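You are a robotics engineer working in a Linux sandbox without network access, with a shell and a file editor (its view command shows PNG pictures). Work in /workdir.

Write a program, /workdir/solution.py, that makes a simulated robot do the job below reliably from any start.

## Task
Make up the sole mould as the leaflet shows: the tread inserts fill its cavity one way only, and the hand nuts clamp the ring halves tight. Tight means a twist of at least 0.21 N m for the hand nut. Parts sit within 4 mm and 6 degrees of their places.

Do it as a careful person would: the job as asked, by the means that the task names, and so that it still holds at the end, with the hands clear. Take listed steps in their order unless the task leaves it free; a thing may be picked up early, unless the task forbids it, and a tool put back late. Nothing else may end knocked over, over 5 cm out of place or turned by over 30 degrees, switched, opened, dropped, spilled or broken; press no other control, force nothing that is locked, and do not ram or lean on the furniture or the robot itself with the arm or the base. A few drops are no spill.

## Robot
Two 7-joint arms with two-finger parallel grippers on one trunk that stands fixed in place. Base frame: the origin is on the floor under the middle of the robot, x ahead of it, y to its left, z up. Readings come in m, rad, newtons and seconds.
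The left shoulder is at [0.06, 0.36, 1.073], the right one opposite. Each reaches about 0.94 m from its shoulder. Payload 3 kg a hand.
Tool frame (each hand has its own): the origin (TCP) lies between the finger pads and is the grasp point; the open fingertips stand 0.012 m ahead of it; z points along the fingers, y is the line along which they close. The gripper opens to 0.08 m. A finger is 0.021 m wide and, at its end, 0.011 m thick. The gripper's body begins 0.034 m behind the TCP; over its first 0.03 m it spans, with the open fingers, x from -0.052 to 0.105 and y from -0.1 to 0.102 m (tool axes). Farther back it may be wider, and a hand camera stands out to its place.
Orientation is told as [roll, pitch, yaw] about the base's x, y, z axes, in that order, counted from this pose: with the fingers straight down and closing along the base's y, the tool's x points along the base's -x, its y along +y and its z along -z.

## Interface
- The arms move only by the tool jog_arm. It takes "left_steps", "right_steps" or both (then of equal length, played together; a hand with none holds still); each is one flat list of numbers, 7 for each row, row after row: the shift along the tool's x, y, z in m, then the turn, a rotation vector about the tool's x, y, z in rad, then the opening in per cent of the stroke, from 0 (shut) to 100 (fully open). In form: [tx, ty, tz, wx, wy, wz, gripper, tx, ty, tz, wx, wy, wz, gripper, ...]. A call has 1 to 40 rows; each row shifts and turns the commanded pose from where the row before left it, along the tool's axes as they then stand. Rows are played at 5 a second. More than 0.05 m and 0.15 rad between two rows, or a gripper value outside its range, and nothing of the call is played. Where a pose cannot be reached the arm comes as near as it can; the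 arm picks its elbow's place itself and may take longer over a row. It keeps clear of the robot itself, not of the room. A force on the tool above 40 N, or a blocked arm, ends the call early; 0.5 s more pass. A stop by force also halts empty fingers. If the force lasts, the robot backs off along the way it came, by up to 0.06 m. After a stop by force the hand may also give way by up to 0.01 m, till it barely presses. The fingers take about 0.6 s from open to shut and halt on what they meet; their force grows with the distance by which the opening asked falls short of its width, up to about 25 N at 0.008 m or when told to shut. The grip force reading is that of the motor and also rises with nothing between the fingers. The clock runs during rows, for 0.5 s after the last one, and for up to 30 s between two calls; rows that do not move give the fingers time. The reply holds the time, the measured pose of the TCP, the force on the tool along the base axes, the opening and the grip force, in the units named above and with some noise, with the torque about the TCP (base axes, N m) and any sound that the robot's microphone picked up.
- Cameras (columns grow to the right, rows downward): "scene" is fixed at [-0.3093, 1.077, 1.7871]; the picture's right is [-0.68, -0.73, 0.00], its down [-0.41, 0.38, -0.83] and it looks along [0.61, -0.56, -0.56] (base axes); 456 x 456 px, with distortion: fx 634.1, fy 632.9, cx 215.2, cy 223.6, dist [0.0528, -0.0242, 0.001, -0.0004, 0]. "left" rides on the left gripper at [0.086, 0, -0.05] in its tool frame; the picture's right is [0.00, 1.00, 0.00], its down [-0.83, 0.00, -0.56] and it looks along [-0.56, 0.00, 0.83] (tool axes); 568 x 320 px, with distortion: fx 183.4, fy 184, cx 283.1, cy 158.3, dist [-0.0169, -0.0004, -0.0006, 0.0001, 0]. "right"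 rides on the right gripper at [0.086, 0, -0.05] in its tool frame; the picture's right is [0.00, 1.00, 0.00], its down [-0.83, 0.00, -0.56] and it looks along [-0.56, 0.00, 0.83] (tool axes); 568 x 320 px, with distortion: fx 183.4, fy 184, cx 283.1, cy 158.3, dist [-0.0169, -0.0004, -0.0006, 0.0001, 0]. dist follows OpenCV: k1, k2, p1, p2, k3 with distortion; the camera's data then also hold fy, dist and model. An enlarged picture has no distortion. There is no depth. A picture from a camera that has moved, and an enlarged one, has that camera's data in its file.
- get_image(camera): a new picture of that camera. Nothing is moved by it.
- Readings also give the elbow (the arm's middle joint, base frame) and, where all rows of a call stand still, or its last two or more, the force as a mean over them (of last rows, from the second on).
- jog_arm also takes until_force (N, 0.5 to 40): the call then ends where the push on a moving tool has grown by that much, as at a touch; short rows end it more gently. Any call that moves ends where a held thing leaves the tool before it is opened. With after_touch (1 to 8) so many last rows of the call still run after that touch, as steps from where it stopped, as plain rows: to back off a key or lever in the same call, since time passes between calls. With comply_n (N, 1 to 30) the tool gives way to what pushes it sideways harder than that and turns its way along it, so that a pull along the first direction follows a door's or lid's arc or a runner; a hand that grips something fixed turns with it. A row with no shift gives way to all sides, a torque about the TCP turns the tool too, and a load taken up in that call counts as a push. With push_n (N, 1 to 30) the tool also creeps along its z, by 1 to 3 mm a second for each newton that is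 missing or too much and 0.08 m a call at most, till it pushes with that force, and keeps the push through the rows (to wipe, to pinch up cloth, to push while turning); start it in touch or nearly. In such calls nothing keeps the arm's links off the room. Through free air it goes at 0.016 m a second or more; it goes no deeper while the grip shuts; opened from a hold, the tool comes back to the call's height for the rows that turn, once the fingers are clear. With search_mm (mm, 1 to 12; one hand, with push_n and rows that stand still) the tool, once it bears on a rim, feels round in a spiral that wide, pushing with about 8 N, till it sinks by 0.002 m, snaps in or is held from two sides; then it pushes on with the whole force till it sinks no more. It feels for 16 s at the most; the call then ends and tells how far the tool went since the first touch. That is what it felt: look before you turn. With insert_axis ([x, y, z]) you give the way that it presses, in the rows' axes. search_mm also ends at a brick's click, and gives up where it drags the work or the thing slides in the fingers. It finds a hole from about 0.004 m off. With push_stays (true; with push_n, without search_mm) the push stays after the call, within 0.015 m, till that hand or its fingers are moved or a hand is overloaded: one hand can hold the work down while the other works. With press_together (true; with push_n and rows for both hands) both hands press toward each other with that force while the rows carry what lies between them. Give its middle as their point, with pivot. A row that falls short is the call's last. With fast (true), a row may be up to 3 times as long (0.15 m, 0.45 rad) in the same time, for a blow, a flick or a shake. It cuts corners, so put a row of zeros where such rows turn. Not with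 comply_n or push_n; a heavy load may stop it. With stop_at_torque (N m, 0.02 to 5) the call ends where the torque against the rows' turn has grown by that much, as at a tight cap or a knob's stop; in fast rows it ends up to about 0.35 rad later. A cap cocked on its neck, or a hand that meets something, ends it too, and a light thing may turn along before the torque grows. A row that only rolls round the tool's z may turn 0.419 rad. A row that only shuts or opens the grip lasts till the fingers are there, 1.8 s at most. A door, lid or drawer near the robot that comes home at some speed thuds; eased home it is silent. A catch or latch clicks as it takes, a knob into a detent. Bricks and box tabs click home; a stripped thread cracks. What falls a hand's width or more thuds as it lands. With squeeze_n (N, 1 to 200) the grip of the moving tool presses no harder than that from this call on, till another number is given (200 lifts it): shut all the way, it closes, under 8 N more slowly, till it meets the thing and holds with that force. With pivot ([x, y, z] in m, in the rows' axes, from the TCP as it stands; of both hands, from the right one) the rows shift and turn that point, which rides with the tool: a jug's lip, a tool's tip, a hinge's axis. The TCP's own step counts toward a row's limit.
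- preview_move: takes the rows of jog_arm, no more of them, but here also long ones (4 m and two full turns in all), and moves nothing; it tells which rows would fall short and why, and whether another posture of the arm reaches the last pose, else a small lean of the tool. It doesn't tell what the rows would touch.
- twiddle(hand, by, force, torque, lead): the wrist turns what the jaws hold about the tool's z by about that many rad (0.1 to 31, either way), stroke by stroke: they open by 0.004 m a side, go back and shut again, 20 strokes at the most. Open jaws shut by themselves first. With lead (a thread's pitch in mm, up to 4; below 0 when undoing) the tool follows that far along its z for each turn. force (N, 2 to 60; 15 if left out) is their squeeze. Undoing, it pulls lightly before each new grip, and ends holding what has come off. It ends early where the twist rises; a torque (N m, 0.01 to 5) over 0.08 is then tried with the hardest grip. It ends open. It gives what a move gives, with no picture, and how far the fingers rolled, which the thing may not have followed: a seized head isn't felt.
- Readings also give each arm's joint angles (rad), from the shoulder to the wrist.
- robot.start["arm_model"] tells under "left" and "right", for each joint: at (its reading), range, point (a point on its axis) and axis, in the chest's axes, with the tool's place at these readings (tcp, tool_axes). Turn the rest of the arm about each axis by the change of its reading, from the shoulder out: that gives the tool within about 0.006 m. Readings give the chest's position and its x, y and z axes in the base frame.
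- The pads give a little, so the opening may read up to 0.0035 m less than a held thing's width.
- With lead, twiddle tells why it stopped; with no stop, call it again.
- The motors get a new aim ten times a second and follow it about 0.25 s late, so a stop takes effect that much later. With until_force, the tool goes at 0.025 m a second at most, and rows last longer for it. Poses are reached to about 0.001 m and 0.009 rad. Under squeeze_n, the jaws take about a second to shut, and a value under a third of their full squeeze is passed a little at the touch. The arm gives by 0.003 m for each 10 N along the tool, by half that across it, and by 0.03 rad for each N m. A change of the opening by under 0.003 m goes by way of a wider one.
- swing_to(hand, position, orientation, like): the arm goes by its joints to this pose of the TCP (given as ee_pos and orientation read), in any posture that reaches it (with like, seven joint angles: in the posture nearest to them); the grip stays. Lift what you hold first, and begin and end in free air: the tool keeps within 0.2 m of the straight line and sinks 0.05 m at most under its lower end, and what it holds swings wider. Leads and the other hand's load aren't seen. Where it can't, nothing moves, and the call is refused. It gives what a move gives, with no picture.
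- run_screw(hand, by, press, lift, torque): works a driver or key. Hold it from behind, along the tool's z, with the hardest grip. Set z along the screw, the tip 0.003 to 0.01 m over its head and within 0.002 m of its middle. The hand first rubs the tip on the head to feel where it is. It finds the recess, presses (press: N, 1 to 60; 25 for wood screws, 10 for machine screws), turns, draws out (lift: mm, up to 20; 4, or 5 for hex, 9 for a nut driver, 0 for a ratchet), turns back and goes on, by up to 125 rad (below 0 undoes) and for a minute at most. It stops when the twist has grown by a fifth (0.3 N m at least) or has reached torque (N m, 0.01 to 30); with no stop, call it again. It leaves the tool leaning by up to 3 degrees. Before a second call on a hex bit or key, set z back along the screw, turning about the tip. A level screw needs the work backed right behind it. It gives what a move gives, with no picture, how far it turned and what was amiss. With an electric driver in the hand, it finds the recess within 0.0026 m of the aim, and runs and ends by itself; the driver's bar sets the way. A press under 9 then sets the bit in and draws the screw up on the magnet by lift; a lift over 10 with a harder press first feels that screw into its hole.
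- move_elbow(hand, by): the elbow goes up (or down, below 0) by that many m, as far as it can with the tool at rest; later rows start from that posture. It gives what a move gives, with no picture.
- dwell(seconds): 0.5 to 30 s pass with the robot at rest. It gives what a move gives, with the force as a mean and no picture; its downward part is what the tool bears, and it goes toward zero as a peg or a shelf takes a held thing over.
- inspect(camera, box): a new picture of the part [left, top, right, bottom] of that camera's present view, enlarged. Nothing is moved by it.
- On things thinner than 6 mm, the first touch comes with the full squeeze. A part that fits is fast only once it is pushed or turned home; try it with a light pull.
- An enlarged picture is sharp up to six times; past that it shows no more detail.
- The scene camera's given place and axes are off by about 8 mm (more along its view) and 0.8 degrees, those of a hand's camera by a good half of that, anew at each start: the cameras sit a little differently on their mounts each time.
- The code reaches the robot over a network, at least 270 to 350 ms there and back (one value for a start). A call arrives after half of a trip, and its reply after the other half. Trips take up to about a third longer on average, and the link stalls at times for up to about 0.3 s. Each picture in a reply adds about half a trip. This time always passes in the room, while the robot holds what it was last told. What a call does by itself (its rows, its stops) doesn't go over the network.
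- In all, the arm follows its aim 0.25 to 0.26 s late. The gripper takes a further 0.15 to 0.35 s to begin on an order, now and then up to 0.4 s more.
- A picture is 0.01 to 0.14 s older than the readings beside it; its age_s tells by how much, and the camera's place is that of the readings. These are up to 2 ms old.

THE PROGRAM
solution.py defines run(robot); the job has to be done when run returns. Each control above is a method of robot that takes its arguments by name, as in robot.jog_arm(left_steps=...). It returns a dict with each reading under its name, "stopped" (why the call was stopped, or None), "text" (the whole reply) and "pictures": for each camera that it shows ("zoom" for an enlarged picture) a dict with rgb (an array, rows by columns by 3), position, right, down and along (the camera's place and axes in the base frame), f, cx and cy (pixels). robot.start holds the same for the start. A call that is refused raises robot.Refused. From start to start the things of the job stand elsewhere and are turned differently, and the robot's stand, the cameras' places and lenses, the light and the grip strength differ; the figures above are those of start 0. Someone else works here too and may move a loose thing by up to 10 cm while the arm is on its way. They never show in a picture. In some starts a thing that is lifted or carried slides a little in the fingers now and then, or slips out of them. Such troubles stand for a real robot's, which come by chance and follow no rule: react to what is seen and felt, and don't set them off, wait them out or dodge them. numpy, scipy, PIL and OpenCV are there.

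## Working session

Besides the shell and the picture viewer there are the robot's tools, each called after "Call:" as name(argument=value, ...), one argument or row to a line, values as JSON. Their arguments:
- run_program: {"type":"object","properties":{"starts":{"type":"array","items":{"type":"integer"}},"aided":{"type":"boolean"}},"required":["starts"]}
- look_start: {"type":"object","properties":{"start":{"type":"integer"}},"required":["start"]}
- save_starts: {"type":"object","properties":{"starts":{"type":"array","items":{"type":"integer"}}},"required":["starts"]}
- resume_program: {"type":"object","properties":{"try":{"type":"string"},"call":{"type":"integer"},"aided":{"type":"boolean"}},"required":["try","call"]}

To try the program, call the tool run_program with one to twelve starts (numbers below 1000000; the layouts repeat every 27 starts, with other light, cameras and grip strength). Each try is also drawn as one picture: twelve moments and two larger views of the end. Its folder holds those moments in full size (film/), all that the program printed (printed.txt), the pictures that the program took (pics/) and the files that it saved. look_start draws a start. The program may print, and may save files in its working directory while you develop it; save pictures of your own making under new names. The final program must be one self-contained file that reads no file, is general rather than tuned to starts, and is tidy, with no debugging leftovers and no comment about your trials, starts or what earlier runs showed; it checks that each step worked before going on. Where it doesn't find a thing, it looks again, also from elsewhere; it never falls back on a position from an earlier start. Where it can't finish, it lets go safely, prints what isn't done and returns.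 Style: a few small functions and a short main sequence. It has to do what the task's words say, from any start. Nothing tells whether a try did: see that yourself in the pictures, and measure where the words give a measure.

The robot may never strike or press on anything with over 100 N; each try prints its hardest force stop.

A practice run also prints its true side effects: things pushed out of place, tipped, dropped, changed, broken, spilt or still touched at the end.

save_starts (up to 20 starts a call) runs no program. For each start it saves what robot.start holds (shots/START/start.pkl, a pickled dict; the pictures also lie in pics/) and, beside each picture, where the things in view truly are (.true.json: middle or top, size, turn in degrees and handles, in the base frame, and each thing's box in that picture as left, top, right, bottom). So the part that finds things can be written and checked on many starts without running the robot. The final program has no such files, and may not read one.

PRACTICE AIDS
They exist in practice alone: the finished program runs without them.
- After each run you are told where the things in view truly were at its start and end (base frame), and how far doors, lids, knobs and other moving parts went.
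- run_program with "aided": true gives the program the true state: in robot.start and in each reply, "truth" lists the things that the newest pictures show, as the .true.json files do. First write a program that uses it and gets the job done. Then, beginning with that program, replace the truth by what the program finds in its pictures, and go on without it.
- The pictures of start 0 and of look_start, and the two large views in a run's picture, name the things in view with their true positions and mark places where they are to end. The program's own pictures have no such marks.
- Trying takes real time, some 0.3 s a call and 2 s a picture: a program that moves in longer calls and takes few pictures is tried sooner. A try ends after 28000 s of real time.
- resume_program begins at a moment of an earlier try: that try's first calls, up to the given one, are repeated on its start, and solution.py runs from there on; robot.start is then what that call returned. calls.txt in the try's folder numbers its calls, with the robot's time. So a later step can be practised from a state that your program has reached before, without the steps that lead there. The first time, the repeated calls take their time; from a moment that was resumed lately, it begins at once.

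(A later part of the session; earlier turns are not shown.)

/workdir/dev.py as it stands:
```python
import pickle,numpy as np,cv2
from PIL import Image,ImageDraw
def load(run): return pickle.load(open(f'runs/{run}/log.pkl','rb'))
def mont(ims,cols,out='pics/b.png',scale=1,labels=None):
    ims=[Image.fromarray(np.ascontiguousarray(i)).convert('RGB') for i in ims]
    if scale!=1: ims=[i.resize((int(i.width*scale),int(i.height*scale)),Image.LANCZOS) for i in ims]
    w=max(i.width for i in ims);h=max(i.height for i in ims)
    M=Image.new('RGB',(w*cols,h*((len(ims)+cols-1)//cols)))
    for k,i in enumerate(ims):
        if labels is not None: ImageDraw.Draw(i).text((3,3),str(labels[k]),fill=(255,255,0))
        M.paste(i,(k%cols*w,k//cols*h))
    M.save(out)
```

```bash
cd /workdir && cat src/c_vision.py && cat t1.py
```

```text
# ---------------------------------------------------------------- seeing

MAT = np.array([110.0, 140.0, 118.0])               # pictures are balanced to give the mat this colour
FLAT = [0, 1, 5]                                    # the components of a pose that slide on the bench


class View:
    """A picture, free of distortion, with the place and the axes of its camera."""

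    def __init__(self, picture, mount, gain):
        self.lens = np.array([[picture['f'], 0, picture['cx'] - 0.5],
                              [0, picture.get('fy', picture['f']), picture['cy'] - 0.5], [0, 0, 1]])
        self.rgb = np.float32(np.minimum(picture['rgb'] * gain, 255 * np.min(gain)))
        if 'dist' in picture:
            self.rgb = cv2.undistort(self.rgb, self.lens, np.array(picture['dist']))
        self.rgb = cv2.GaussianBlur(self.rgb, (0, 0), 0.7)
        axes = np.column_stack([picture['right'], picture['down'], picture['along']])
        self.told = np.array(picture['position']), Rotation.from_matrix(axes).as_matrix()
        self.remount(mount)

    def remount(self, mount):
        """Allow for how the camera really sits on the hand."""
        position, axes = self.told
        self.position = position + axes @ mount[:3]
        self.axes = axes @ Rotation.from_rotvec(mount[3:]).as_matrix()

    def project(self, points):
        seen = (points - self.position) @ (self.axes @ self.lens.T)
        return seen[..., :2] / np.maximum(seen[..., 2:], 1e-3)

    def ground(self, pixels, height):
        """The points at this height that the pixels show."""
        rays = np.c_[pixels, np.ones(len(pixels))] @ np.linalg.inv(self.axes @ self.lens.T)
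        return self.position + rays * (height - self.position[2]) / np.minimum(rays[:, 2:], -1e-3)

    def tone(self, colour):
        return self.rgb @ np.float32(TONES[colour])

    def mask(self, colour):
        r, g, b = np.moveaxis(self.rgb, 2, 0) + 1
        return {'mat': lambda: (g > 1.1 * r) & (g > 1.05 * b) & (b > 0.6 * g),
                'yellow': lambda: (b < 0.7 * g) & (r > 0.95 * g) & (r < 1.8 * g) & (r > 60),
                'silver': lambda: (r > 0.92 * g) & (b > 0.8 * g) & (b < 1.25 * g) & (g > 110),
                'blue': lambda: (b > 1.8 * r) & (b > 1.25 * g) & (b > 50),
                'red': lambda: (r > 2.2 * g) & (r > 50),
                'black': lambda: (g < 105) & (g < 1.12 * r) & (b < 1.4 * g) & (r < 1.4 * g),
                }[colour]().astype(np.uint8)

    def patches(self, colour, height, least, most):
        """The outlines, at this height, of the patches of a colour with an area (mm2) in range."""
        mask = cv2.morphologyEx(self.mask(colour), cv2.MORPH_OPEN, np.ones((2, 2)))
        contours, _ = cv2.findContours(mask, cv2.RETR_EXTERNAL, cv2.CHAIN_APPROX_NONE)
        rims = [self.ground(contour[:, 0], height) for contour in contours]
        return [rim for rim in rims if least < cv2.contourArea(np.float32(rim[:, :2] / MM)) < most]


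def sample(image, pixels):
    """The image's values at pixels of any place; not a number outside it."""
    flat = np.float32(pixels).reshape(-1, pixels.shape[-2], 2)
    values = cv2.remap(image, flat, None, cv2.INTER_LINEAR, borderValue=np.nan)
    return values.reshape(pixels.shape[:-1])


def contrast(view, shape, poses, gap):
    """For each pose and outline point: how clearly (-1 to 1) the tone falls across the outline."""
    points, normals = shape.edge[:, :3], shape.edge[:, 3:]
    tone = view.tone(shape.colour)
    inside, outside = (sample(tone, view.project(place(poses, points + normals * side)))
                       for side in (-gap, gap))
    return np.nan_to_num(np.tanh((inside - outside) / 30))


def search(views, shape, pose, spread, count=2000, gap=0.003):
    """The pose, within spread of this one, in which the outline fits best: sift and narrow down."""
    random = np.random.default_rng(0)
    spread = np.array(spread, float)
    size = np.linalg.norm(shape.edge[:, :2], axis=1).mean()
    poses = pose + random.uniform(-1, 1, (count, 6)) * spread
    for gap in np.geomspace(gap, 0.0008, 5):
        chunks = np.array_split(poses, len(poses) // 5000 + 1)
        scores = np.concatenate([sum(contrast(view, shape, chunk, gap).mean(1) for view in views)
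                                 for chunk in chunks])
        best = poses[np.argsort(-scores)[:count // 40]]
        step = np.minimum(gap / 2 / np.array([1, 1, 1, size, size, size]), spread / 2)
        poses = np.r_[best, np.repeat(best, 20, 0) + random.normal(size=(20 * len(best), 6)) * step]
    return best[0]


def edges(view, shape, pose, reach):
    """The outline points that have an edge within reach, with that edge's pixel and normal."""
    points, normals = shape.edge[:, :3], shape.edge[:, 3:]
    pixels = view.project(place(pose, points))
    along = view.project(place(pose, points + np.cross(UP, normals) * MM)) - pixels
    across = unit(along + 1e-9)[:, ::-1] * (-1, 1)
    span = max(2, round(np.median(np.linalg.norm(along, axis=1)) * reach / MM))
    steps, tone = np.arange(-span - 0.75, span + 1, 0.5), view.tone(shape.colour)
    profile = sample(tone, pixels[:, None] + across[:, None] * steps[:, None])
    fall = np.nan_to_num(profile[:, :-3] - profile[:, 3:])
    peak = fall.argmax(1).clip(1, fall.shape[1] - 2)
    a, b, c = (fall[np.arange(len(fall)), peak + k] for k in (-1, 0, 1))
    offset = steps[peak] + 0.75 + 0.25 * (a - c) / np.minimum(a - 2 * b + c, -1e-3)
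    pixels = pixels + across * offset[:, None]
    slant = np.subtract(*sample(tone, pixels + 2 * unit(along + 1e-9) * [[[1]], [[-1]]]))
    good = (b > 6) & (b >= a) & (b >= c) & (abs(slant) < 0.7 * b)
    return points[good], pixels[good], across[good]


def misses(view, pose, found):
    """How far (mm) the outline points, in this pose, lie from the edges found for them."""
    points, pixels, across = found
    points = place(pose, points)
    scale = (points - view.position) @ view.axes[:, 2] / view.lens[0, 0] / MM
    return ((view.project(points) - pixels) * across).sum(1) * scale


def fit(views, shape, pose, free=FLAT, reaches=(0.002, 0.001)):
    """The pose refined in its free components, and the share of the outline that bears it out."""
    pose, free = pose.copy(), list(free)
    for reach in reaches:
        found = [edges(view, shape, pose, reach) for view in views]

        def residuals(values):
            pose[free] = values
            return np.concatenate([misses(view, pose, each) for view, each in zip(views, found)])
        if len(residuals(pose[free])) < 12:
            return pose, 0.0
        left = residuals(least_squares(residuals, pose[free], loss='cauchy', f_scale=0.3,
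                                       x_scale='jac', max_nfev=20).x)
    return pose, (abs(left) < 0.7).sum() / len(shape.edge) / len(views)


def silhouette(view, mould, reach):
    """The edges of those sides of the mould that stand out against the mat."""
    points, normals = place(mould, MOULD.edge[:, :3]), MOULD.edge[:, 3:] @ turn(mould).T
    beyond = sample(np.float32(view.mask('mat')), view.project(points + normals * (reach + 0.002))[None])
    clear = (((points - view.position) * normals).sum(1) > 0) & (beyond[0] > 0.5)
    return edges(view, MOULD._replace(edge=MOULD.edge[clear]), mould, reach)


def adjust(views, mould):
    """The mould's pose and the camera's mounting that explain these views, and the typical miss.

    Each view may shift a little, since the hand's position is read with noise.
    """
    def residuals(values):
        mould[FLAT], shifts = values[6:9], values[9:].reshape(-1, 3)
        for view, shift in zip(views, shifts):
            view.remount(values[:6])
            view.position = view.position + shift
        return np.concatenate([misses(view, mould, each) for view, each in zip(views, found)]
                              + [shifts.ravel() / MM / 2])

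    mould, values = mould.copy(), np.r_[np.zeros(6), mould[FLAT], np.zeros(3 * len(views))]
    for reach in (0.012, 0.005, 0.002):
        found = [silhouette(view, mould, reach) for view in views]
        values = least_squares(residuals, values, loss='soft_l1', f_scale=reach / MM / 5,
                               x_scale='jac', max_nfev=20).x
        miss = np.median(abs(residuals(values)))
    return mould, values[:6], miss


import sys,time,glob
for f in sorted(glob.glob('src/[abc]_*.py')): exec(open(f).read())
from dev import *
np.set_printoptions(precision=2,suppress=True,linewidth=200)
def balance(pic):
    r,g,b=np.moveaxis(pic['rgb'].astype(float),2,0); m=(g>1.03*r)&(g>1.06*b)&(b>0.6*g)
    return MAT/np.median(pic['rgb'][m],0)
def setup(run,use=None):
    L=load(run); gain={s:balance([l for l in L if l['side']==s][0]['pic']) for s in ('left','right')}
    V=[[View(l['pic'],np.zeros(6),gain[s]) for l in L if l['side']==s and l['tag']=='cal'] for s in ('left','right')]
    if use: V=[[h[i] for i in use] for h in V]
    A=[adjust(h,upright([0.693,0.004,0.77],-PI/2+0.01)) for h in V]
    mt=dict(left=A[0][1],right=A[1][1])
    for l in L: l['v']=View(l['pic'],mt[l['side']],gain[l['side']])
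    return L,A
KEY={(0.044,0.059):0,(0.044,0.06):1,(0.058,0.072):2,(0.042,0.041):8,(0.035,0.043):7,(0.036,0.044):6,(0.044,0.04):5,(0.045,0.041):4,(0.04,0.033):3,(0.29,0.087):9,(0.29,0.076):10,(0.014,0.014):11}
NAMES='heel_tip heel waist toe_far toe_near tread_far tread_near ball_far ball_near blue red plug'.split()
CEN=[(-99,1.4),(-62.7,.3),(-17.5,-1.4),(101.2,23.6),(99.7,-9.2),(63.1,23.8),(63.5,-14.4),(25.6,20.4),(25.4,-18),(0,-32),(0,37.7)]
PARTS=INSERTS+RINGS
def true_pose(l,i):
    for t in l['truth']:
        if KEY.get(tuple(t['size'][:2]))==i:
            p=upright([*t['centre'][:2],t['centre'][2]-t['size'][2]/2],np.radians(t['yaw']))
            if abs(p[2]-0.74)<0.002: p[2]=0.74
            if i<11: p[:3]=place(p,np.r_[np.subtract(PARTS[i].seat[:2],CEN[i]),0]*MM)
            return p
if __name__=='__main__':
  for use in ([1,2,3,4,5,6,7,8],[1,2,3,4,6,7]):
    E=[]
    for s in (0,3,4,5):
        t=time.time(); L,A=setup(f'020_start{s}',use)
        print(s,*[((m-[0.69,0,0.77,0,0,-PI/2])[[0,1,2,5]]*1e3,round(float(e),2)) for m,_,e in A],round(time.time()-t,1))
        for l in L:
            n=l['tag'].split()
            if n[-1]=='hover' and n[0] in NAMES[:9]:
                i=NAMES.index(n[0]); T=true_pose(l,i); 
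                if T is None: continue
                p=T.copy(); p[2]=A[0][0][2]-0.03
                p=search([l['v']],PARTS[i],p,[.005,.005,0,0,0,.1],400); p,q=fit([l['v']],PARTS[i],p); p2,q2=fit([l['v']],PARTS[i],p,(0,1,2,5))
                E.append([s,i,*(l['R'].T@(p-T)[:3]*1e3)[:2],np.degrees(wrap(p[5]-T[5])),q,(p2[2]-p[2])*1e3,q2])
    E=np.array(E); E=E[E[:,5]>0.4]
    for s in (0,3,4,5): print(' start',s,E[E[:,0]==s,2:].mean(0),E[E[:,0]==s,2:5].std(0))
  for i in range(9): print(NAMES[i],E[E[:,1]==i,2:].mean(0),E[E[:,1]==i,5])
```

```bash
cd /workdir && cat proto_base.py && cat p4.py
```

```text
import numpy as np, cv2, pickle
from scipy.spatial.transform import Rotation as Rot
np.set_printoptions(precision=1,suppress=True,linewidth=200)
DOWN=np.diag([-1.,1.,-1.]); PI=np.pi
CAM=np.array([0.086,0,-0.05]); LOG=[]
def attitude(yaw,lean=0.,roll=0.): return Rot.from_euler('xyz',[roll,lean,yaw]).as_matrix()@DOWN
def Rz(a): return Rot.from_euler('z',a).as_matrix()
def wrap(a): return (a+PI)%(2*PI)-PI
UP=np.array([0,0,1.])
KEY={(0.044,0.059):'heel_tip',(0.044,0.06):'heel',(0.058,0.072):'waist',(0.014,0.014):'plug',(0.042,0.041):'ball_near',(0.035,0.043):'ball_far',(0.036,0.044):'tread_near',(0.044,0.04):'tread_far',(0.045,0.041):'toe_near',(0.04,0.033):'toe_far',(0.29,0.087):'blue',(0.29,0.076):'red'}
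TR={}
def note(r):
    for t in r.get('truth',[]):
        k=KEY.get(tuple(t['size'][:2]))
        if k: TR[k]=t
    TR['nuts']=[t for t in r.get('truth',[]) if t['name']=='hand nut']
    TR['pillars']=[t for t in r.get('truth',[]) if t['name']=='guide pillar']
class Arm:
    def __init__(s,robot,side):
        s.robot,s.side=robot,side; s.sign=1 if side=='left' else -1; s.yaw=0.; s.opening=0.08
        s.shoulder=np.array([0.06,0.36*s.sign,1.073]); s.read(robot.start)
        s.yaw=s.legal(s.pos,s.yaw,0) if s.legal(s.pos,s.yaw,0) is not None else s.yaw
        if s.width<0.075: s.opening=0 if robot.start[s.side+'_finger_force']>5 else s.width
    def read(s,r):
        s.r=r; s.pos=np.array(r[s.side+'_ee_pos']); o=r[s.side+'_orientation']; s.R=attitude(o[2],o[1],o[0]); s.lean=o[1]; s.yaw+=wrap(o[2]-s.yaw)
        s.force=np.array(r[s.side+'_contact_force']); s.torque=np.array(r[s.side+'_ft_torque']); s.width=r[s.side+'_gripper_width']
        for l in r['text'].split('\n'):
            if not l.startswith(('left_','right_','time_s','chest')) and l.strip() and 'joints allow' not in l and 'as much as was asked' not in l: print('   !!',l[:300])
        return r
    def show(s,tag,ref=None):
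        print(' ',tag,'t=%.1f'%s.r['time_s'],(s.pos-(0 if ref is None else ref))*1e3,'F',s.force,'w %.1f'%(s.width*1e3),s.r[s.side+'_finger_force'])
    def legal(s,p,yaw,margin=0.1):
        az=np.arctan2(p[1]-s.shoulder[1],p[0]-s.shoulder[0]); mid=az-0.785*s.sign; d=wrap(yaw-mid)
        return mid+d if abs(d)<2.86-margin else None
    def stretch(s,p,yaw,lean):
        z=attitude(yaw,lean)[:,2]; d=p-0.207*z-s.shoulder; a=d@z
        return np.hypot(a,np.linalg.norm(d-a*z)-0.088)
    def jog(s,rows,**k):
        for i in range(0,len(rows),40):
            r=s.read(s.robot.jog_arm(**{s.side+'_steps':[float(v) for row in rows[i:i+40] for v in (*row,s.opening/0.0008)]},**k))
            if r['stopped']: break
        return r
    def go(s,p,yaw=None,lean=None,exact=False,**k):
        yaw=s.yaw if yaw is None else yaw; lean=s.lean if lean is None else lean
        for _ in range(3):
            d=np.array(p)-s.pos; n=int(max(1,np.ceil(np.linalg.norm(d)/0.04),np.ceil(np.hypot(yaw-s.yaw,lean-s.lean)/0.13)))
            rows=[]; R=s.R
            for i in range(1,n+1):
                Q=attitude(s.yaw+(yaw-s.yaw)*i/n,s.lean+(lean-s.lean)*i/n)
                rows.append([*(R.T@d/n),*Rot.from_matrix(R.T@Q).as_rotvec()]); R=Q
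            s.yaw=yaw; r=s.jog(rows+[[0]*6]*exact,**k)
            if not exact or (np.linalg.norm(p-s.pos)<0.001 and Rot.from_matrix(s.R.T@R).magnitude()<0.006): break
        return r
    def line_up(s,p,yaw,lean):
        s.go(p+UP*0.012,yaw,lean); s.go(p+UP*0.012,yaw,lean)
        for i in range(3):
            e=[]
            for k in (2,1,0): s.shift(-UP*0.004); e.append(s.pos-p-UP*0.004*k)
            miss=np.mean(e,0)
            if np.linalg.norm(miss[:2])<0.0006 or i==2: break
            s.go(s.pos+UP*0.012-miss,yaw,lean)
        return miss
    def shift(s,d,step=0.04,**k):
        d=np.array(d,float); n=int(max(1,np.ceil(np.linalg.norm(d)/step)))
        return s.jog([[*(s.R.T@d/n),0,0,0]]*n,**k)
    def grip(s,w,**k):
        s.opening=w; return s.jog([[0]*6],**k)
    def shot(s,tag,P=None,half=0.04):
        if P is None: r=s.robot.get_image(camera=s.side); pic=r['pictures'][s.side]
        else:
            q=np.array([s.R[:,1],s.R@[-0.827,0,-0.562],s.R@[-0.562,0,0.827]])@(np.array(P)-s.pos-s.R@CAM)
            u,v=283.1+183.4*q[0]/q[2],158.3+183.4*q[1]/q[2]; h=min(159,half*183.4/q[2])
            u=np.clip(u,h*1.775,568-h*1.775); v=np.clip(v,h,320-h)
            r=s.robot.inspect(camera=s.side,box=[int(u-h*1.775),int(v-h),int(u+h*1.775),int(v+h)]); pic=r['pictures']['zoom']
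        note(r)
        LOG.append(dict(tag=tag,side=s.side,pic=pic,pos=s.pos.copy(),R=s.R.copy(),width=s.width,truth=r.get('truth')))
        return pic
def dump(): pickle.dump(LOG,open('log.pkl','wb'))
MO=np.array([0.69,0,0.768]); MY=-PI/2
def mould(X,Y,Z=0): return MO+Rz(MY)@np.array([X,Y,Z])*1e-3
INS=dict(heel_tip=((-96.6,1.35),(-99,1.4),11,2,[0,-PI]),heel=((-62.6,-2.75),(-62.7,.3),11,2,[0,-PI]),waist=((-2.6,-1.2),(-17.5,-1.4),11,2,[0,-PI]),
 toe_far=((97.4,21.9),(101.2,23.6),15,6,[0,-PI]),toe_near=((95,-4.8),(99.7,-9.2),15,6,[0,-PI]),
 tread_far=((62.3,25),(63.1,23.8),15,4,[-PI/2]),tread_near=((62.5,-14.1),(63.5,-14.4),15,4,[-PI/2]),
 ball_far=((26.1,20.3),(25.6,20.4),16,24,[-PI/2]),ball_near=((26.65,-19.2),(25.4,-18),16,24,[-PI/2]))
def knob(name):
    t=TR[name]; k,c=INS[name][:2]; yaw=np.radians(t['yaw'])
    return np.array([*t['centre'][:2],0.748])+Rz(yaw)@np.r_[np.subtract(k,c),0]*1e-3,yaw
def tr(name): t=TR[name]; return t['centre'],t['yaw'],t['tilt']
def pick(A,name,k,yaw,lean,w):
    tip=0.012*np.cos(lean)+0.008*np.sin(lean)
    p=k+[0,0,tip]; A.opening=0.034
    A.go(p+UP*0.055,yaw,lean); A.go(p+UP*0.055,yaw,lean); A.shot(name+' hover',k,0.04)
    if np.linalg.norm(knob(name)[0]-k)>0.003: print('  moved'); return None
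    A.line_up(p+UP*0.006,yaw,lean)
    A.shift(-UP*0.01,0.001,until_force=2); z=A.pos[2]
    A.shift(UP*0.001); A.grip(0); A.show('grip',p); A.shot(name+' grip',k,0.03); z=(z+0.001+A.pos[2])/2
    if A.width<0.005: A.grip(0.034); A.shift(UP*0.05); return None
    A.shift(UP*0.05); A.shot(name+' lift',A.pos-UP*0.012,0.03); print('   lift',tr(name),A.width)
    return z-0.740
def sink(A,tgt,down,name,lean=0,push=14):
    A.shift(-UP*down,0.001,until_force=5); A.show('down',tgt)
    axis={} if not lean else dict(insert_axis=[float(v) for v in A.R.T@-UP])
    for kw in (dict(push_n=push,comply_n=1),dict(push_n=push,search_mm=3)):
        if A.pos[2]-tgt[2]<0.0025: return True
        A.shot(name+' stuck',A.pos-UP*0.012,0.035)
        try: A.jog([[0]*6]*12,**kw,**axis)
        except A.robot.Refused as e: print(e)
        A.show(str(kw),tgt)
    return A.pos[2]-tgt[2]<0.0025
SNUG=dict(heel_tip=(-1,0),heel=(-1,0),waist=(-1,0),toe_far=(0.5,1),toe_near=(1,-0.5),tread_far=(0.7,1),tread_near=(1,-0.5),ball_far=(0,1),ball_near=(0,0))
def inserts(L):
    for name,(K,C,w,n,yaws) in INS.items():
        print(name)
        for attempt in range(6):
            L.go([L.pos[0],L.pos[1],max(L.pos[2],0.86)]); L.opening=0.08; L.go([0.74,0.31,0.93],-PI,0.5); L.shot(name+' over')
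            k,yaw=knob(name)
            if TR[name]['tilt']>5 or abs(TR[name]['centre'][2]-0.75)>0.003: print('  LOST',tr(name)); break
            opts=[(y,L.legal(k,y+yaw-MY)) for y in yaws]; opts=[o for o in opts if o[1] is not None and L.stretch(k+UP*0.012,o[1],0)<0.714]
            if opts:
                yp,y=opts[0]; h=pick(L,name,k,y,0,w)
                if h is None: continue
                tgt=mould(*K,-8)+UP*h
                L.go(tgt+UP*0.045,yp,0); L.line_up(tgt+UP*0.013,yp,0); L.shot(name+' above'); L.shot(name+' above',L.pos-UP*0.012,0.03); print('   above',tr(name),L.width)
                if L.width<0.005: print('  DROPPED'); continue
                if not sink(L,tgt,0.017,name):
                    print('  FAILED',tr(name)); L.shift(UP*0.045); L.go([0.72,0.30,0.82]); L.go([0.72,0.30,0.745+h]); L.shift(-UP*0.012,0.001,until_force=3); L.grip(0.03); L.shift(UP*0.06); continue
                d=Rz(MY)@np.r_[SNUG[name],0]
                if d.any():
                    L.shift(UP*0.0007); L.shift(d/np.linalg.norm(d)*0.004,0.001,until_force=2.5); L.show('snug',tgt)
                L.grip(w*1e-3+0.005); L.shift(UP*0.06); L.shot(name+' after',tgt,0.04); print('   END',tr(name),mould(*C)*1e3); break
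            az=np.arctan2(k[1]-0.36,k[0]-0.06)
            y=min([az-PI+wrap(yaw-MY+2*PI*i/n-az+PI) for i in range(n)],key=lambda y:abs(y-az+PI-0.1))
            y=np.clip(y,az-PI-0.3,az-PI+0.4)
            lean=next((l for l in np.arange(0,0.7,0.1) if L.stretch(k+UP*0.012,y,l)<0.712),0.7)
            print(' stage',y,lean); h=pick(L,name,k,y,lean,w)
            if h is None: continue
            y2=L.legal([0.72,0.3],y+np.clip(wrap(MY-yaw),-1,1)) or y
            L.go([0.72,0.30,0.82],y2,lean); L.go([0.72,0.30,0.745+h]); L.shift(-UP*0.012,0.001,until_force=3); L.grip(0.03); L.shift(UP*0.06)
    L.opening=0.08; L.go(L.pos+UP*0.05); L.go([0.69,0,0.92],-PI,0.5); L.shot('filled'); L.shot('filled',mould(0,0),0.08)
    for n in INS: print(n,tr(n),mould(*INS[n][1])*1e3)
    L.go([0.55,0.45,1.0],-PI/2,0)
def peg(R,name,top,yaw,lean,d,seat,yp):
    p=top-UP*(0.005 if name=='pillar' else -0.001); R.opening=d+0.016; R.go(p+UP*0.06,yaw,lean); R.go(p+UP*0.06,yaw,lean); R.shot(name+' hover',top,0.04)
    R.line_up(p+UP*0.016,yaw,lean); R.shift(-UP*0.016,0.004,until_force=4); R.grip(0); R.show('grip',p); R.shot(name+' grip',top,0.03)
    R.shift(UP*0.02,0.005); R.shift(UP*0.05); R.shot(name+' lift',R.pos-UP*0.012,0.03); R.show('lift',p)
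    return R
def pegs(R):
    R.go([0.67,-0.3,0.93],PI,0.5); R.shot('tray'); R.shot('tray',[0.67,-0.315,0.76],0.06); pil=TR['pillars']; print('plug',tr('plug'))
    top=np.array(TR['plug']['centre'])+UP*0.011; y=PI/2+np.radians(TR['plug']['yaw']+90)
    peg(R,'plug',top,y,0,0.014,0,0)
    w=TR['waist']; hole=np.r_[w['centre'][:2],0.760]+Rz(np.radians(w['yaw']))@[-0.0107,0.0001,0]
    tgt=hole+UP*0.023; R.go(tgt+UP*0.06,PI/2,0); R.line_up(tgt+UP*0.012,PI/2,0); R.shot('plug above'); R.shot('plug above',R.pos-UP*0.012,0.03); print(tr('plug'),R.width)
    print(sink(R,tgt,0.017,'plug')); R.grip(0.022); R.shift(UP*0.06); R.shot('plug after',tgt,0.04); print('END',tr('plug'))
    for t,(X,Y) in zip(sorted(pil,key=lambda t:-t['centre'][1]),((-125,60),(-125,-60),(125,60),(125,-60))):
        print('pillar',X,Y); lean=0.35 if (X,Y)==(-125,60) else 0; y=PI; yp=PI+0.6 if lean else PI
        R.go(R.pos+UP*0.02); peg(R,'pillar',np.array(t['centre'])+UP*0.019,y,lean,0.01,0,0)
        tgt=mould(X,Y,-14)+UP*0.033; R.go(tgt+UP*0.07,yp,lean); R.line_up(tgt+UP*0.019,yp,lean); R.shot('pillar above'); R.shot('pillar above',R.pos-UP*0.02,0.03); print([(t['centre'],t['tilt']) for t in TR['pillars']],R.width)
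        print(sink(R,tgt,0.028,'pillar',lean)); R.grip(0.02); R.shift(UP*0.06); R.shot('pillar after',tgt,0.04); print('END',[(t['centre'],t['tilt']) for t in TR['pillars']])
    R.go(R.pos+UP*0.05); R.go([0.6,-0.35,0.95],PI,0.5)
def ring(A,name,Y,C):
    print(name); s=A.sign
    for attempt in range(3):
        A.opening=0.08; A.go([0.8,0.1 if s>0 else -0.25,0.93],-s*PI,0.55); A.shot(name+' over'); t=TR[name]; yaw=np.radians(t['yaw']); print(tr(name))
        k=np.r_[t['centre'][:2],0.762]+Rz(yaw)@[0.015,(Y-C)*1e-3,0]; y=A.legal(k,PI+yaw-MY,0)
        lean=next((l for l in np.arange(0.3,0.6,0.1) if A.stretch(k+UP*0.006,y,l)<0.714),0.6); print(' yaw',y,'lean',lean,A.stretch(k,y,lean))
        p=k+UP*0.006; A.go(p+UP*0.07,y,lean); A.go(p+UP*0.07,y,lean); A.shot(name+' hover')
        if TR[name]['centre']==t['centre']: break
    A.opening=0.066; A.line_up(p+UP*0.02,y,lean); A.shift(-UP*0.02,0.004,until_force=4); A.grip(0); A.show('grip',p); A_z=A.pos[2]; A.shot(name+' grip')
    A.shift(UP*0.075,0.02); A.show('lift',p); A.shot(name+' lift'); print(tr(name),A.torque)
    tgt=mould(15,Y,2)+UP*(A_z-0.740); yp=-s*PI; A.go(tgt+UP*0.055,yp,lean); A.line_up(tgt+UP*0.033,yp,lean); A.show('above',tgt); A.shot(name+' above'); print(tr(name),A.r[A.side+'_orientation'])
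    print(sink(A,tgt,0.038,name,lean)); A.shot(name+' in'); A.grip(0.062); A.shift(UP*0.07); A.shot(name+' after'); print('END',tr(name)); A.go([0.6,0.4*s,0.95])
def nuts(R):
    for Y in (56,-56):
        R.opening=0.08; R.go([R.pos[0],R.pos[1],0.9]); R.go([0.67,-0.3,0.93],PI,0.5); R.shot('tray'); pic=R.shot('tray',[0.66,-0.315,0.76],0.06)
        m=(pic['rgb'].max(2)<70).astype(np.uint8); m=cv2.morphologyEx(m,cv2.MORPH_CLOSE,np.ones((15,15))); m=cv2.morphologyEx(m,cv2.MORPH_OPEN,np.ones((25,25))); n,_,st,ce=cv2.connectedComponentsWithStats(m); c=[]
        for u,v in ce[1:]:
            d=np.array(pic['along'])+np.array(pic['right'])*(u-pic['cx'])/pic['f']+np.array(pic['down'])*(v-pic['cy'])/pic['f']; c.append(pic['position']+d*(0.77-pic['position'][2])/d[2])
        c=[q for q in c if q[1]<-0.22]; print(c); top=c[0]+UP*0.006; p=top+UP*0.001
        for y in (PI/2,PI,PI/2,PI):
            R.opening=0.055; R.go(p+UP*0.03,y,0); R.go(p+UP*0.03,y,0); R.shift(-UP*0.03,0.004,until_force=3); R.grip(0); R.grip(0.05); R.shift(UP*0.03)
        y=PI/2
        R.opening=0.046; R.go(p+UP*0.06,y,0); R.go(p+UP*0.06,y,0); R.shot('nut hover',top,0.04); R.line_up(p+UP*0.016,y,0); R.shift(-UP*0.016,0.004,until_force=4); R.grip(0); R.show('grip',p); R.shot('nut grip',top,0.03)
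        R.shift(UP*0.08); R.shot('nut lift',R.pos-UP*0.012,0.03)
        tgt=mould(-45,Y,30)+UP*0.021; R.go(tgt+UP*0.03,y,0); R.line_up(tgt+UP*0.004,y,0); R.shot('nut above',R.pos-UP*0.015,0.03)
        R.shift(-UP*0.015,0.001,until_force=3); R.show('down',tgt); R.jog([[0]*6]*8,push_n=6,comply_n=1); R.show('push',tgt); R.shot('nut on',R.pos-UP*0.015,0.03); print(TR['nuts'])
        for i in range(5):
            r=R.read(R.robot.twiddle(hand='right',by=31,lead=1.25,torque=0.3)); R.show('twiddle',tgt); print(r['right_orientation'],R.torque,r['stopped']); R.shot('nut tw',R.pos-UP*0.015,0.03); print(TR['nuts'])
            if r['stopped']: break
        R.opening=R.width; R.shift(UP*0.08); R.yaw=R.legal(R.pos,R.yaw,0) or R.yaw
def run(robot):
    L,R=Arm(robot,'left'),Arm(robot,'right'); note(robot.start)
    try:
        R.go([0.5,-0.4,1.05]); inserts(L); pegs(R); ring(L,'blue',-61,-32); ring(R,'red',61,37.5); nuts(R)
    finally: dump()
```

View /workdir/start0/pics/000_scene.png

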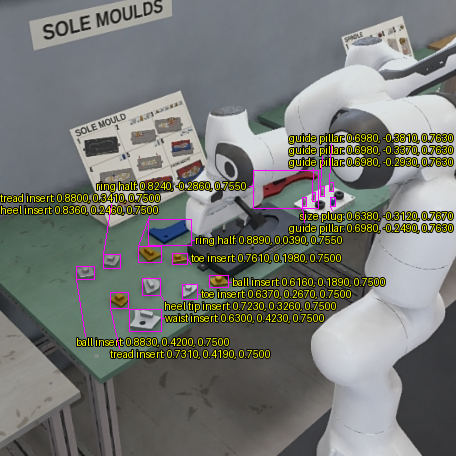

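```bash
cd /workdir && cat dev.py truth.py lint.py; cat t5.py t6.py t8.py t10.py; cat solution.py | tail -60; ls runs pics
```

```text
import pickle,numpy as np,cv2
from PIL import Image,ImageDraw
def load(run): return pickle.load(open(f'runs/{run}/log.pkl','rb'))
def mont(ims,cols,out='pics/b.png',scale=1,labels=None):
    ims=[Image.fromarray(np.ascontiguousarray(i)).convert('RGB') for i in ims]
    if scale!=1: ims=[i.resize((int(i.width*scale),int(i.height*scale)),Image.LANCZOS) for i in ims]
    w=max(i.width for i in ims);h=max(i.height for i in ims)
    M=Image.new('RGB',(w*cols,h*((len(ims)+cols-1)//cols)))
    for k,i in enumerate(ims):
        if labels is not None: ImageDraw.Draw(i).text((3,3),str(labels[k]),fill=(255,255,0))
        M.paste(i,(k%cols*w,k//cols*h))
    M.save(out)
import json,glob,pickle,numpy as np
KEY={(0.044,0.059):'heel_tip',(0.044,0.06):'heel',(0.058,0.072):'waist',(0.014,0.014):'plug',(0.042,0.041):'ball_near',(0.035,0.043):'ball_far',(0.036,0.044):'tread_near',(0.044,0.04):'tread_far',(0.045,0.041):'toe_near',(0.04,0.033):'toe_far',(0.29,0.087):'blue',(0.29,0.076):'red'}
def truth(i):
    th={}
    for c in ['scene','left','right']:
        for t in json.load(open(f'shots/{i}/pics/000_{c}.true.json'))['things']:
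            k=KEY.get(tuple(t['size'][:2]),t['name']+str(t['centre'][1]))
            th[k]=t
    return th
if __name__=='__main__':
    T=[truth(i) for i in range(20)]
    print(sorted({k for t in T for k in t}))
    for k in KEY.values():
        print(k,' '.join('(%d %d %d)'%(t[k]['centre'][0]*1000,t[k]['centre'][1]*1000,t[k]['yaw']) if k in t else '-' for t in T))
import ast,sys,builtins,symtable
src=open(sys.argv[1]).read(); top=symtable.symtable(src,'f','exec')
known={s.get_name() for s in top.get_symbols() if s.is_assigned() or s.is_imported() or s.is_namespace()}|set(dir(builtins))
used=set()
def walk(t):
    for s in t.get_symbols():
        if s.is_referenced() and (s.is_global() or t is top):
            used.add(s.get_name())
            if s.get_name() not in known: print('undefined',s.get_name(),'in',t.get_name())
        elif t.get_type()=='function' and s.is_local() and not s.is_referenced() and s.get_name()!='_' and not any(s.get_name() in [x.get_name() for x in c.get_symbols()] for c in t.get_children()): print('unused local',s.get_name(),'in',t.get_name())
    for c in t.get_children(): walk(c)
walk(top)
if len(sys.argv)>2: print('unused:',sorted(known-set(dir(builtins))-used))
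from t1 import *
IM=np.full((640,1800,3),255,np.uint8); px=lambda g:np.int32(np.round(g*[7,-7]+[900,350]))
E=[]; RES={i:[] for i in range(9)}
for s in (0,3,4,5):
    L,A=setup(f'020_start{s}',[1,2,3,4,5,6,7,8])
    print(s,*[((m-[0.69,0,0.77,0,0,-PI/2])[[0,1,5]]*1e3,round(float(e),2)) for m,_,e in A])
    for l in L:
        n=l['tag'].split()
        if n[-1] in('hover','far') and n[0] in NAMES[:9]:
            i=NAMES.index(n[0]); T=true_pose(l,i); v=l['v']
            if T is None: continue
            p=search([v],PARTS[i],T,[.005,.005,0,0,0,.1],400); p,q=fit([v],PARTS[i],p,FLAT if n[-1]=='hover' else (0,1,2,5)); p2,q2=fit([v],PARTS[i],p,(0,1,2,5))
            if q<0.4: continue
            E.append([s,i,n[-1]=='far',*(l['R'].T@(p-T)[:3]*1e3)[:2],np.degrees(wrap(p[5]-T[5])),q,(p2[2]-p[2])*1e3,q2,*(turn(T).T@(p-T)[:3]*1e3)[:2],*((p-T)[:2]*1e3)])
            P,u,nn=edges(v,PARTS[i],p,0.002); g=(v.ground(u,P[:,2:]+p[2])-p[:3])@turn(p)*1e3; g=g[:,:2]+PARTS[i].seat[:2]
            if 1: [cv2.circle(IM,tuple(map(int,c)),2,(255,0,0) if n[-1]=='far' else (0,0,255),-1) for c in px(g)]
for P in INSERTS: cv2.polylines(IM,[px(P.edge[k,:2]*1e3+P.seat[:2]) for k in (P.edge[:,2]<0.01,P.edge[:,2]>0.01)],True,(0,0,0),1,cv2.LINE_AA)
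mont([IM],1)
E=np.array(E)
for f in (0,1):
  for s in (0,3,4,5): k=(E[:,0]==s)&(E[:,2]==f); print(' start',s,E[k,3:9].mean(0),E[k,3:6].std(0),'base',E[k,11:].mean(0),E[k,11:].std(0))
for i in range(9): k=(E[:,1]==i); print(NAMES[i],E[k,5].mean().round(2),E[k,9:11].mean(0),E[k,9:11].std(0))
from t1 import *
ims=[]
for s in (0,3,4,5):
    L,A=setup(f'020_start{s}',[1,2,3,4,6,7])
    W=[l for l in L if l['tag']=='survey'][0]; v=W['v']; im=np.uint8(v.rgb.clip(0,255)*0.6)
    for c,col in (('silver',(255,255,255)),('yellow',(255,255,0)),('black',(120,0,120)),('blue',(0,0,255)),('red',(255,0,0)),('mat',(0,90,0))): im[v.mask(c)>0]=col
    for c in ('silver','yellow'):
        for r in v.patches(c,0.75,300,5000): cv2.circle(im,tuple(np.int32(v.project(r.mean(0)))),4,(255,0,0),-1)
    ims.append(im); t=time.time()
    for l in L:
        n=l['tag'].split()
        if n[-1] in('far','hover') and n[0]!='plug':
            i=NAMES.index(n[0]); T=true_pose(l,i); v=l['v']
            if T is None: print('no truth',n); continue
            c=place(T,PARTS[i].edge[:,:3].mean(0)*[1,1,0])+[.003,-.002,0]; out=[]
            for j,P in enumerate(INSERTS):
                if P.colour!=PARTS[i].colour: continue
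                r=0.008+np.linalg.norm(P.edge[:,:2].mean(0))
                p=search([v],P,upright(c),[r,r,0,0,0,PI],4000); p,q=fit([v],P,p,(0,1,2,5)); out.append((round(float(q),2),j,round(np.degrees(wrap(p[5]-T[5])))))
            out.sort(reverse=True); ok=out[0][1]==i and abs(out[0][2])<4
            print(i,'' if ok else 'BAD','%.2f/%.2f'%(out[0][0],out[1][0]),out[:3] if not ok else '',end=' | ')
    print(round(time.time()-t,1))

from t1 import *
IM=np.full((900,1600,3),255,np.uint8); px=lambda g:np.int32(np.round(g*[5,-5]+[800,450]))
for s in (0,3,4,5):
    L,A=setup(f'020_start{s}',[1,2,3,4,6,7])
    M=load(f'017_start{s}') if s!=5 else []
    for l in L+M:
        if l['tag'] in('blue over','red over','blue hover','red hover','blue lift','red lift'):
            i=9+(l['tag'][0]=='r'); P=PARTS[i]; Tp=true_pose(l,i)
            v=l.get('v') or View(l['pic'],A[i-9][1],balance(M[0]['pic']))
            p=search([v],P,Tp,[.004,.004,0,0,0,.02],400); p,q=fit([v],P,p,(0,1,2,5)); print(l['tag'],round(q,2),(p-Tp)[[0,1,2,5]]*1e3,end=' | ')
            Q,u,nn=edges(v,P,p,0.004); g=((v.ground(u,Q[:,2:]+p[2])-p[:3])@turn(p)*1e3)[:,:2]+P.seat[:2]+[0,(i-9.5)*10]
            for c in px(g): cv2.circle(IM,tuple(map(int,c)),2,dict(over=(255,0,0),hover=(0,0,255),lift=(0,160,0))[l['tag'].split()[1]],-1)
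    print()
for i in (9,10):
    P=PARTS[i]
    for c in px(P.edge[:,:2]*1e3+P.seat[:2]+[0,(i-9.5)*10]): cv2.drawMarker(IM,tuple(map(int,c)),(0,0,0),cv2.MARKER_TILTED_CROSS,7)
mont([IM],1)
from t1 import *
def text_angle(v,p):
    g=np.mgrid[-6:6:0.2,-6:6:0.2].reshape(2,-1).T; g=g[np.hypot(*g.T)<5.8]
    t=sample(v.rgb[...,0].copy(),v.project(place(upright(p[:3]),np.c_[g,np.full(len(g),22)]*MM))[None])[0]
    w=g[t>(t.max()+np.median(t))/2]; c=np.cov(w.T); return np.degrees(0.5*np.arctan2(2*c[0,1],c[0,0]-c[1,1]))
for s in (0,3,4,5):
    L,A=setup(f'020_start{s}',[1,2,3,4,6,7]); M=load(f'017_start{s}') if s!=5 else []
    gain={k:balance([l for l in L if l['side']==k][0]['pic']) for k in ('left','right')}; print('\nSTART',s); k=0
    for l in L+M:
        a=A[l['side']=='right']; v=View(l['pic'],a[1],gain[l['side']]); n=l['tag'].split(); off=a[0][:3]-[0.69,0,0.77]
        if n[-1] not in('hover','after','top'): continue
        if n[0]=='plug':
            T=true_pose(l,11); p=search([v],PLUG,T,[.006,.006,0,0,0,0],400); p,q=fit([v],PLUG,p,(0,1)); print(l['tag'],(p[:2]-T[:2]-off[:2])*1e3,round(q,2),'ang %.1f'%((text_angle(v,p)-np.degrees(T[5])+90)%180-90),end=' | ')
        if n[0] in('pillar','nut'):
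            P=PILLAR if n[0]=='pillar' else NUT
            T=upright(l['pos']-UP*(0.093 if P is PILLAR else 0.081)); T[2]=0.756 if P is NUT else 0.744 if n[1]=='hover' else 0.754
            p=search([v],P,T,[.006,.006,0,0,0,0],400); p,q=fit([v],P,p,(0,1)); print(l['tag'],'L%.1f'%np.arccos(-l['R'][2,2]),(p[:2]-T[:2])*1e3,round(q,2),end=' | ')
        if n[-1]=='after' and n[0] in NAMES[:11]:
            i=NAMES.index(n[0]); P=PARTS[i]; T=upright(place(a[0],np.array(P.seat)*MM),a[0][5])
            p=search([v],P,T,[.005,.005,0,0,0,.1],600,0.002); p,q=fit([v],P,p); p2,q2=fit([v],P,p,range(6)); print(n[0],((p-T)[:2]*1e3).round(1),'%.2f'%q,'z%.1f t%.1f'%((p2-T)[2]*1e3,np.degrees(np.hypot(*p2[3:5]))),end=' | ')
            miss=np.mean(e,0)
            if np.linalg.norm(miss[:2])<0.0006 or i==2: break
            s.go(s.pos+UP*0.012-miss,yaw,lean)
        return miss
    def shift(s,d,step=0.04,**k):
        d=np.array(d,float); n=int(max(1,np.ceil(np.linalg.norm(d)/step)))
        return s.jog([[*(s.R.T@d/n),0,0,0]]*n,**k)
    def grip(s,w,**k):
        s.opening=w; return s.jog([[0]*6],**k)
    def shot(s,tag,P=None,half=0.04):
        if P is None: r=s.robot.get_image(camera=s.side); pic=r['pictures'][s.side]
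        else:
            q=np.array([s.R[:,1],s.R@[-0.827,0,-0.562],s.R@[-0.562,0,0.827]])@(np.array(P)-s.pos-s.R@CAM)
            u,v=283.1+183.4*q[0]/q[2],158.3+183.4*q[1]/q[2]; h=min(159,half*183.4/q[2])
            u=np.clip(u,h*1.775,568-h*1.775); v=np.clip(v,h,320-h)
            r=s.robot.inspect(camera=s.side,box=[int(u-h*1.775),int(v-h),int(u+h*1.775),int(v+h)]); pic=r['pictures']['zoom']
        note(r)
        LOG.append(dict(tag=tag,side=s.side,pic=pic,pos=s.pos.copy(),R=s.R.copy(),width=s.width,truth=r.get('truth')))
        return pic
def dump(): pickle.dump(LOG,open('log.pkl','wb'))
MO=np.array([0.69,0,0.768]); MY=-PI/2
def mould(X,Y,Z=0): return MO+Rz(MY)@np.array([X,Y,Z])*1e-3
INS=dict(heel_tip=((-96.6,1.35),(-99,1.4),11,2,[0,-PI]),heel=((-62.6,-2.75),(-62.7,.3),11,2,[0,-PI]),waist=((-2.6,-1.2),(-17.5,-1.4),11,2,[0,-PI]),
 toe_far=((97.4,21.9),(101.2,23.6),15,6,[0,-PI]),toe_near=((95,-4.8),(99.7,-9.2),15,6,[0,-PI]),
 tread_far=((62.3,25),(63.1,23.8),15,4,[-PI/2]),tread_near=((62.5,-14.1),(63.5,-14.4),15,4,[-PI/2]),
 ball_far=((26.1,20.3),(25.6,20.4),16,24,[-PI/2]),ball_near=((26.65,-19.2),(25.4,-18),16,24,[-PI/2]))
def knob(name):
    t=TR[name]; k,c=INS[name][:2]; yaw=np.radians(t['yaw'])
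    return np.array([*t['centre'][:2],0.748])+Rz(yaw)@np.r_[np.subtract(k,c),0]*1e-3,yaw
def tr(name): t=TR[name]; return t['centre'],t['yaw'],t['tilt']
AX=np.array([-0.562,0,0.827])
def aim(A,P,yaw,lean,dist):
    R=attitude(yaw,lean); p=np.array(P)-R@(CAM+AX*dist); y=A.legal(p,yaw,0)
    if y is None or A.stretch(p,y,lean)>0.714: print('skip',A.side,yaw,lean,dist); return False
    if abs(y-A.yaw)>0.5 or np.linalg.norm(p-A.pos)>0.1: A.go([A.pos[0],A.pos[1],max(A.pos[2],0.86)])
    A.go(p,y,lean); A.jog([[0]*6]); return True
def run(robot):
    L,R=Arm(robot,'left'),Arm(robot,'right'); note(robot.start)
    try:
        R.go([0.5,-0.45,1.05])
        for A in (L,R):
            s=A.sign
            for yaw,lean,d in ((PI,0.6,0.36),(PI,0.6,0.2),(PI,0,0.2),(PI+0.8,0.3,0.22),(PI/2,0.6,0.2),(PI/2,0,0.2),(PI/2,0.3,0.28),(0,0,0.2),(0,0.3,0.2),(-0.9,0,0.2),(0.6,0.45,0.2)):
                if aim(A,mould(0,0),-s*yaw,lean,d): A.shot('cal')
            if A is L:
                aim(L,[0.72,0.31,0.74],-PI,0.55,0.36); L.shot('survey')
                for n in INS: L.shot(n+' far',knob(n)[0],0.045)
                aim(L,[0.85,0.1,0.74],-PI,0.6,0.3); L.shot('blue over')
                for n,(K,C,w,m,yaws) in INS.items():
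                    k,yaw=knob(n); L.opening=0.034
                    o=[L.legal(k,y+yaw-MY) for y in yaws]; o=[y for y in o if y is not None and L.stretch(k+UP*0.067,y,0)<0.714]
                    y,lean=(o[0],0) if o else (np.arctan2(k[1]-0.36,k[0]-0.06)-PI,0.5)
                    L.go([L.pos[0],L.pos[1],0.85]); L.go([k[0],k[1],0.85],y,lean); L.go(k+UP*0.067); L.jog([[0]*6]); L.shot(n+' hover',k,0.045)
                L.opening=0.08; L.go([L.pos[0],L.pos[1],0.9]); L.go([0.5,0.45,1.05],-PI/2,0)
        aim(R,[0.8,-0.28,0.74],PI,0.6,0.33); R.shot('red over')
        aim(R,[0.665,-0.315,0.756],PI,0.6,0.2); R.shot('tray'); R.shot('tray',[0.665,-0.315,0.756],0.065)
        aim(R,[0.665,-0.315,0.756],PI/2,0.3,0.2); R.shot('tray')
        p=np.array(TR['plug']['centre'])+UP*0.011
        aim(R,p,PI,0.6,0.16); R.shot('plug top',p,0.03); R.go(p+UP*0.06,PI/2,0); R.jog([[0]*6]); R.shot('plug hover',p,0.05)
    finally: dump()
pics:
a.png
b.png
c.png
m0.png
m1.png

runs:
002_start1
003_start1
004_start1
005_start1
006_start1
007_start1
008_start1
009_start1
010_start1
011_start1
012_start1
013_start1
014_start1
015_start1
016_start1
017_start0
017_start2
017_start3
017_start4
018_start0
018_start3
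018_start4
018_start5
018_start6
019_start0
020_start0
020_start3
020_start4
020_start5
```

```bash
cd /workdir && cat > t11.py <<'E'
from t1 import *
L=load('020_start0')
print([l['tag'] for l in L])
sel=[l for l in L if l['tag'] in('survey','blue over','red over','tray','plug top','plug hover')]+[L[0]]
mont([l['pic']['rgb'] for l in sel],3,labels=[l['tag'] for l in sel])
print([l['pic']['rgb'].shape for l in sel])
print(L[0]['truth'][0]); print(sorted({t['name'] for l in L for t in l['truth']}))
E
python3 t11.py; python3 truth.py | cut -c1-420
```

```text
['cal', 'cal', 'cal', 'cal', 'cal', 'cal', 'cal', 'cal', 'cal', 'survey', 'heel_tip far', 'heel far', 'waist far', 'toe_far far', 'toe_near far', 'tread_far far', 'tread_near far', 'ball_far far', 'ball_near far', 'blue over', 'heel_tip hover', 'heel hover', 'waist hover', 'toe_far hover', 'toe_near hover', 'tread_far hover', 'tread_near hover', 'ball_far hover', 'ball_near hover', 'cal', 'cal', 'cal', 'cal', 'cal', 'cal', 'cal', 'cal', 'cal', 'red over', 'tray', 'tray', 'tray', 'plug top', 'plug hover']
[(320, 568, 3), (320, 568, 3), (320, 568, 3), (320, 568, 3), (319, 568, 3), (320, 568, 3), (319, 568, 3), (319, 568, 3), (320, 568, 3)]
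{'name': 'heel tip insert', 'centre': [0.723, 0.326, 0.75], 'size': [0.044, 0.059, 0.021], 'yaw': 70.0, 'tilt': 0, 'foot_top_z': [0.74, 0.761]}
['ball insert', 'guide pillar', 'heel insert', 'heel tip insert', 'ring half', 'size plug', 'toe insert', 'tread insert', 'waist insert']
['ball_far', 'ball_near', 'blue', 'guide pillar-0.249', 'guide pillar-0.293', 'guide pillar-0.337', 'guide pillar-0.381', 'heel', 'heel_tip', 'plug', 'red', 'toe_far', 'toe_near', 'tread_far', 'tread_near', 'waist']
heel_tip (723 326 70) (722 331 72) (723 326 70) (729 318 93) (717 328 90) (726 351 71) (718 310 77) (725 320 68) (720 315 72) (717 308 69) (724 327 76) (720 326 78) (726 261 86) (723 326 70) (723 326 70) (722 302 74) (717 310 76) (723 326 70) (723 326 70) (719 332 101)
heel (836 246 -92) (843 251 -58) (795 249 -82) (802 223 -82) (833 239 -75) (811 111 -88) (822 245 -95) (890 232 -95) (865 249 -42) (810 261 -97) (796 245 -70) (802 253 -84) (859 250 -88) (798 173 -67) (846 240 -93) (805 253 -90) (801 222 -74) (810 258 -77) (860 246 -49) (797 249 -76)
waist (630 423 -62) (634 417 -77) (637 413 -65) (626 451 -69) (658 418 -65) (634 440 -70) (647 451 -52) (634 408 -66) (629 412 -76) (647 442 -84) (644 442 -75) (625 424 -65) (633 448 -63) (641 422 -60) (637 454 -55) (633 426 -54) (649 413 -70) (648 416 -34) (651 424 -47) (638 451 -92)
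plug (638 -312 -89) (645 -320 -83) (649 -324 -92) (642 -307 -104) (662 -328 -88) (648 -309 -73) (664 -312 -100) (638 -314 -88) (645 -315 -90) (654 -314 -84) (649 -302 -78) (663 -316 -84) (655 -315 -98) (645 -315 -90) (652 -323 -88) (645 -315 -90) (652 -326 -83) (645 -315 -90) (648 -314 -109) (655 -317 -86)
ball_near (883 420 -22) (931 320 28) (866 396 8) (805 451 8) (877 384 23) (857 394 -4) (839 386 -9) (829 427 10) (863 408 -21) (854 400 -3) (906 275 -2) (814 426 -8) (908 372 -9) (934 395 -11) (829 400 18) (847 443 -18) (817 411 -7) (850 359 10) (915 378 5) (821 405 18)
ball_far (616 189 -26) (648 250 -35) (605 222 -2) (629 205 -9) (609 195 -39) (616 201 -11) (629 189 -37) (601 187 -14) (635 231 -39) (609 197 -14) (611 254 -20) (639 227 -3) (611 197 -10) (648 246 -8) (629 214 -22) (626 227 13) (630 228 -49) (635 244 -26) (656 248 -8) (615 194 -13)
tread_near (731 419 -89) (739 420 -116) (729 423 -96) (734 422 -99) (745 391 -90) (733 436 -96) (734 391 -85) (737 446 -71) (729 425 -124) (729 393 -83) (728 416 -95) (742 415 -93) (723 430 -90) (728 423 -94) (737 403 -85) (726 429 -102) (735 400 -90) (734 453 -108) (741 444 -94) (726 443 -86)
tread_far (880 341 128) (833 336 157) (888 255 -167) (810 292 177) (798 322 155) (751 272 169) (903 330 -180) (808 274 158) (820 339 160) (806 333 165) (864 338 -165) (824 340 166) (821 343 166) (901 294 144) (836 319 127) (813 332 175) (836 337 168) (938 285 134) (820 334 154) (858 325 148)
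toe_near (637 267 -120) (610 324 -126) (610 293 -126) (610 288 -135) (640 305 -132) (641 303 -99) (622 319 -148) (616 313 -107) (622 311 -137) (746 195 -90) (624 329 -150) (636 321 -130) (706 348 -150) (642 334 -102) (604 343 -134) (605 334 -128) (637 325 -123) (642 326 -131) (634 332 -144) (632 349 -137)
toe_far (761 198 -126) (755 238 -88) (725 247 -106) (700 232 -110) (758 254 -98) (822 217 -75) (713 234 -105) (720 234 -95) (765 235 -93) (806 189 -105) (704 234 -108) (697 235 -120) (738 189 -84) (742 253 -106) (749 251 -75) (721 227 -103) (694 242 -104) (699 256 -97) (784 239 -107) (685 248 -127)
blue (889 39 -89) (892 49 -76) (845 54 -76) (905 126 -91) (891 35 -98) (911 74 -92) (895 46 -110) (838 39 -89) (892 40 -83) (928 115 -91) (881 40 -82) (883 44 -118) (881 45 -70) (906 61 -87) (837 46 -89) (914 151 -96) (913 149 -85) (900 57 -98) (867 33 -92) (847 49 -103)
red (824 -286 -93) (912 -276 -80) (863 -300 -105) (878 -198 -78) (871 -294 -101) (911 -267 -81) (829 -330 -104) (839 -314 -91) (855 -318 -99) (882 -259 -109) (767 -332 -90) (795 -311 -88) (858 -288 -82) (829 -328 -85) (864 -270 -101) (902 -289 -93) (814 -210 -94) (869 -311 -118) (801 -292 -97) (848 -303 -106)
```

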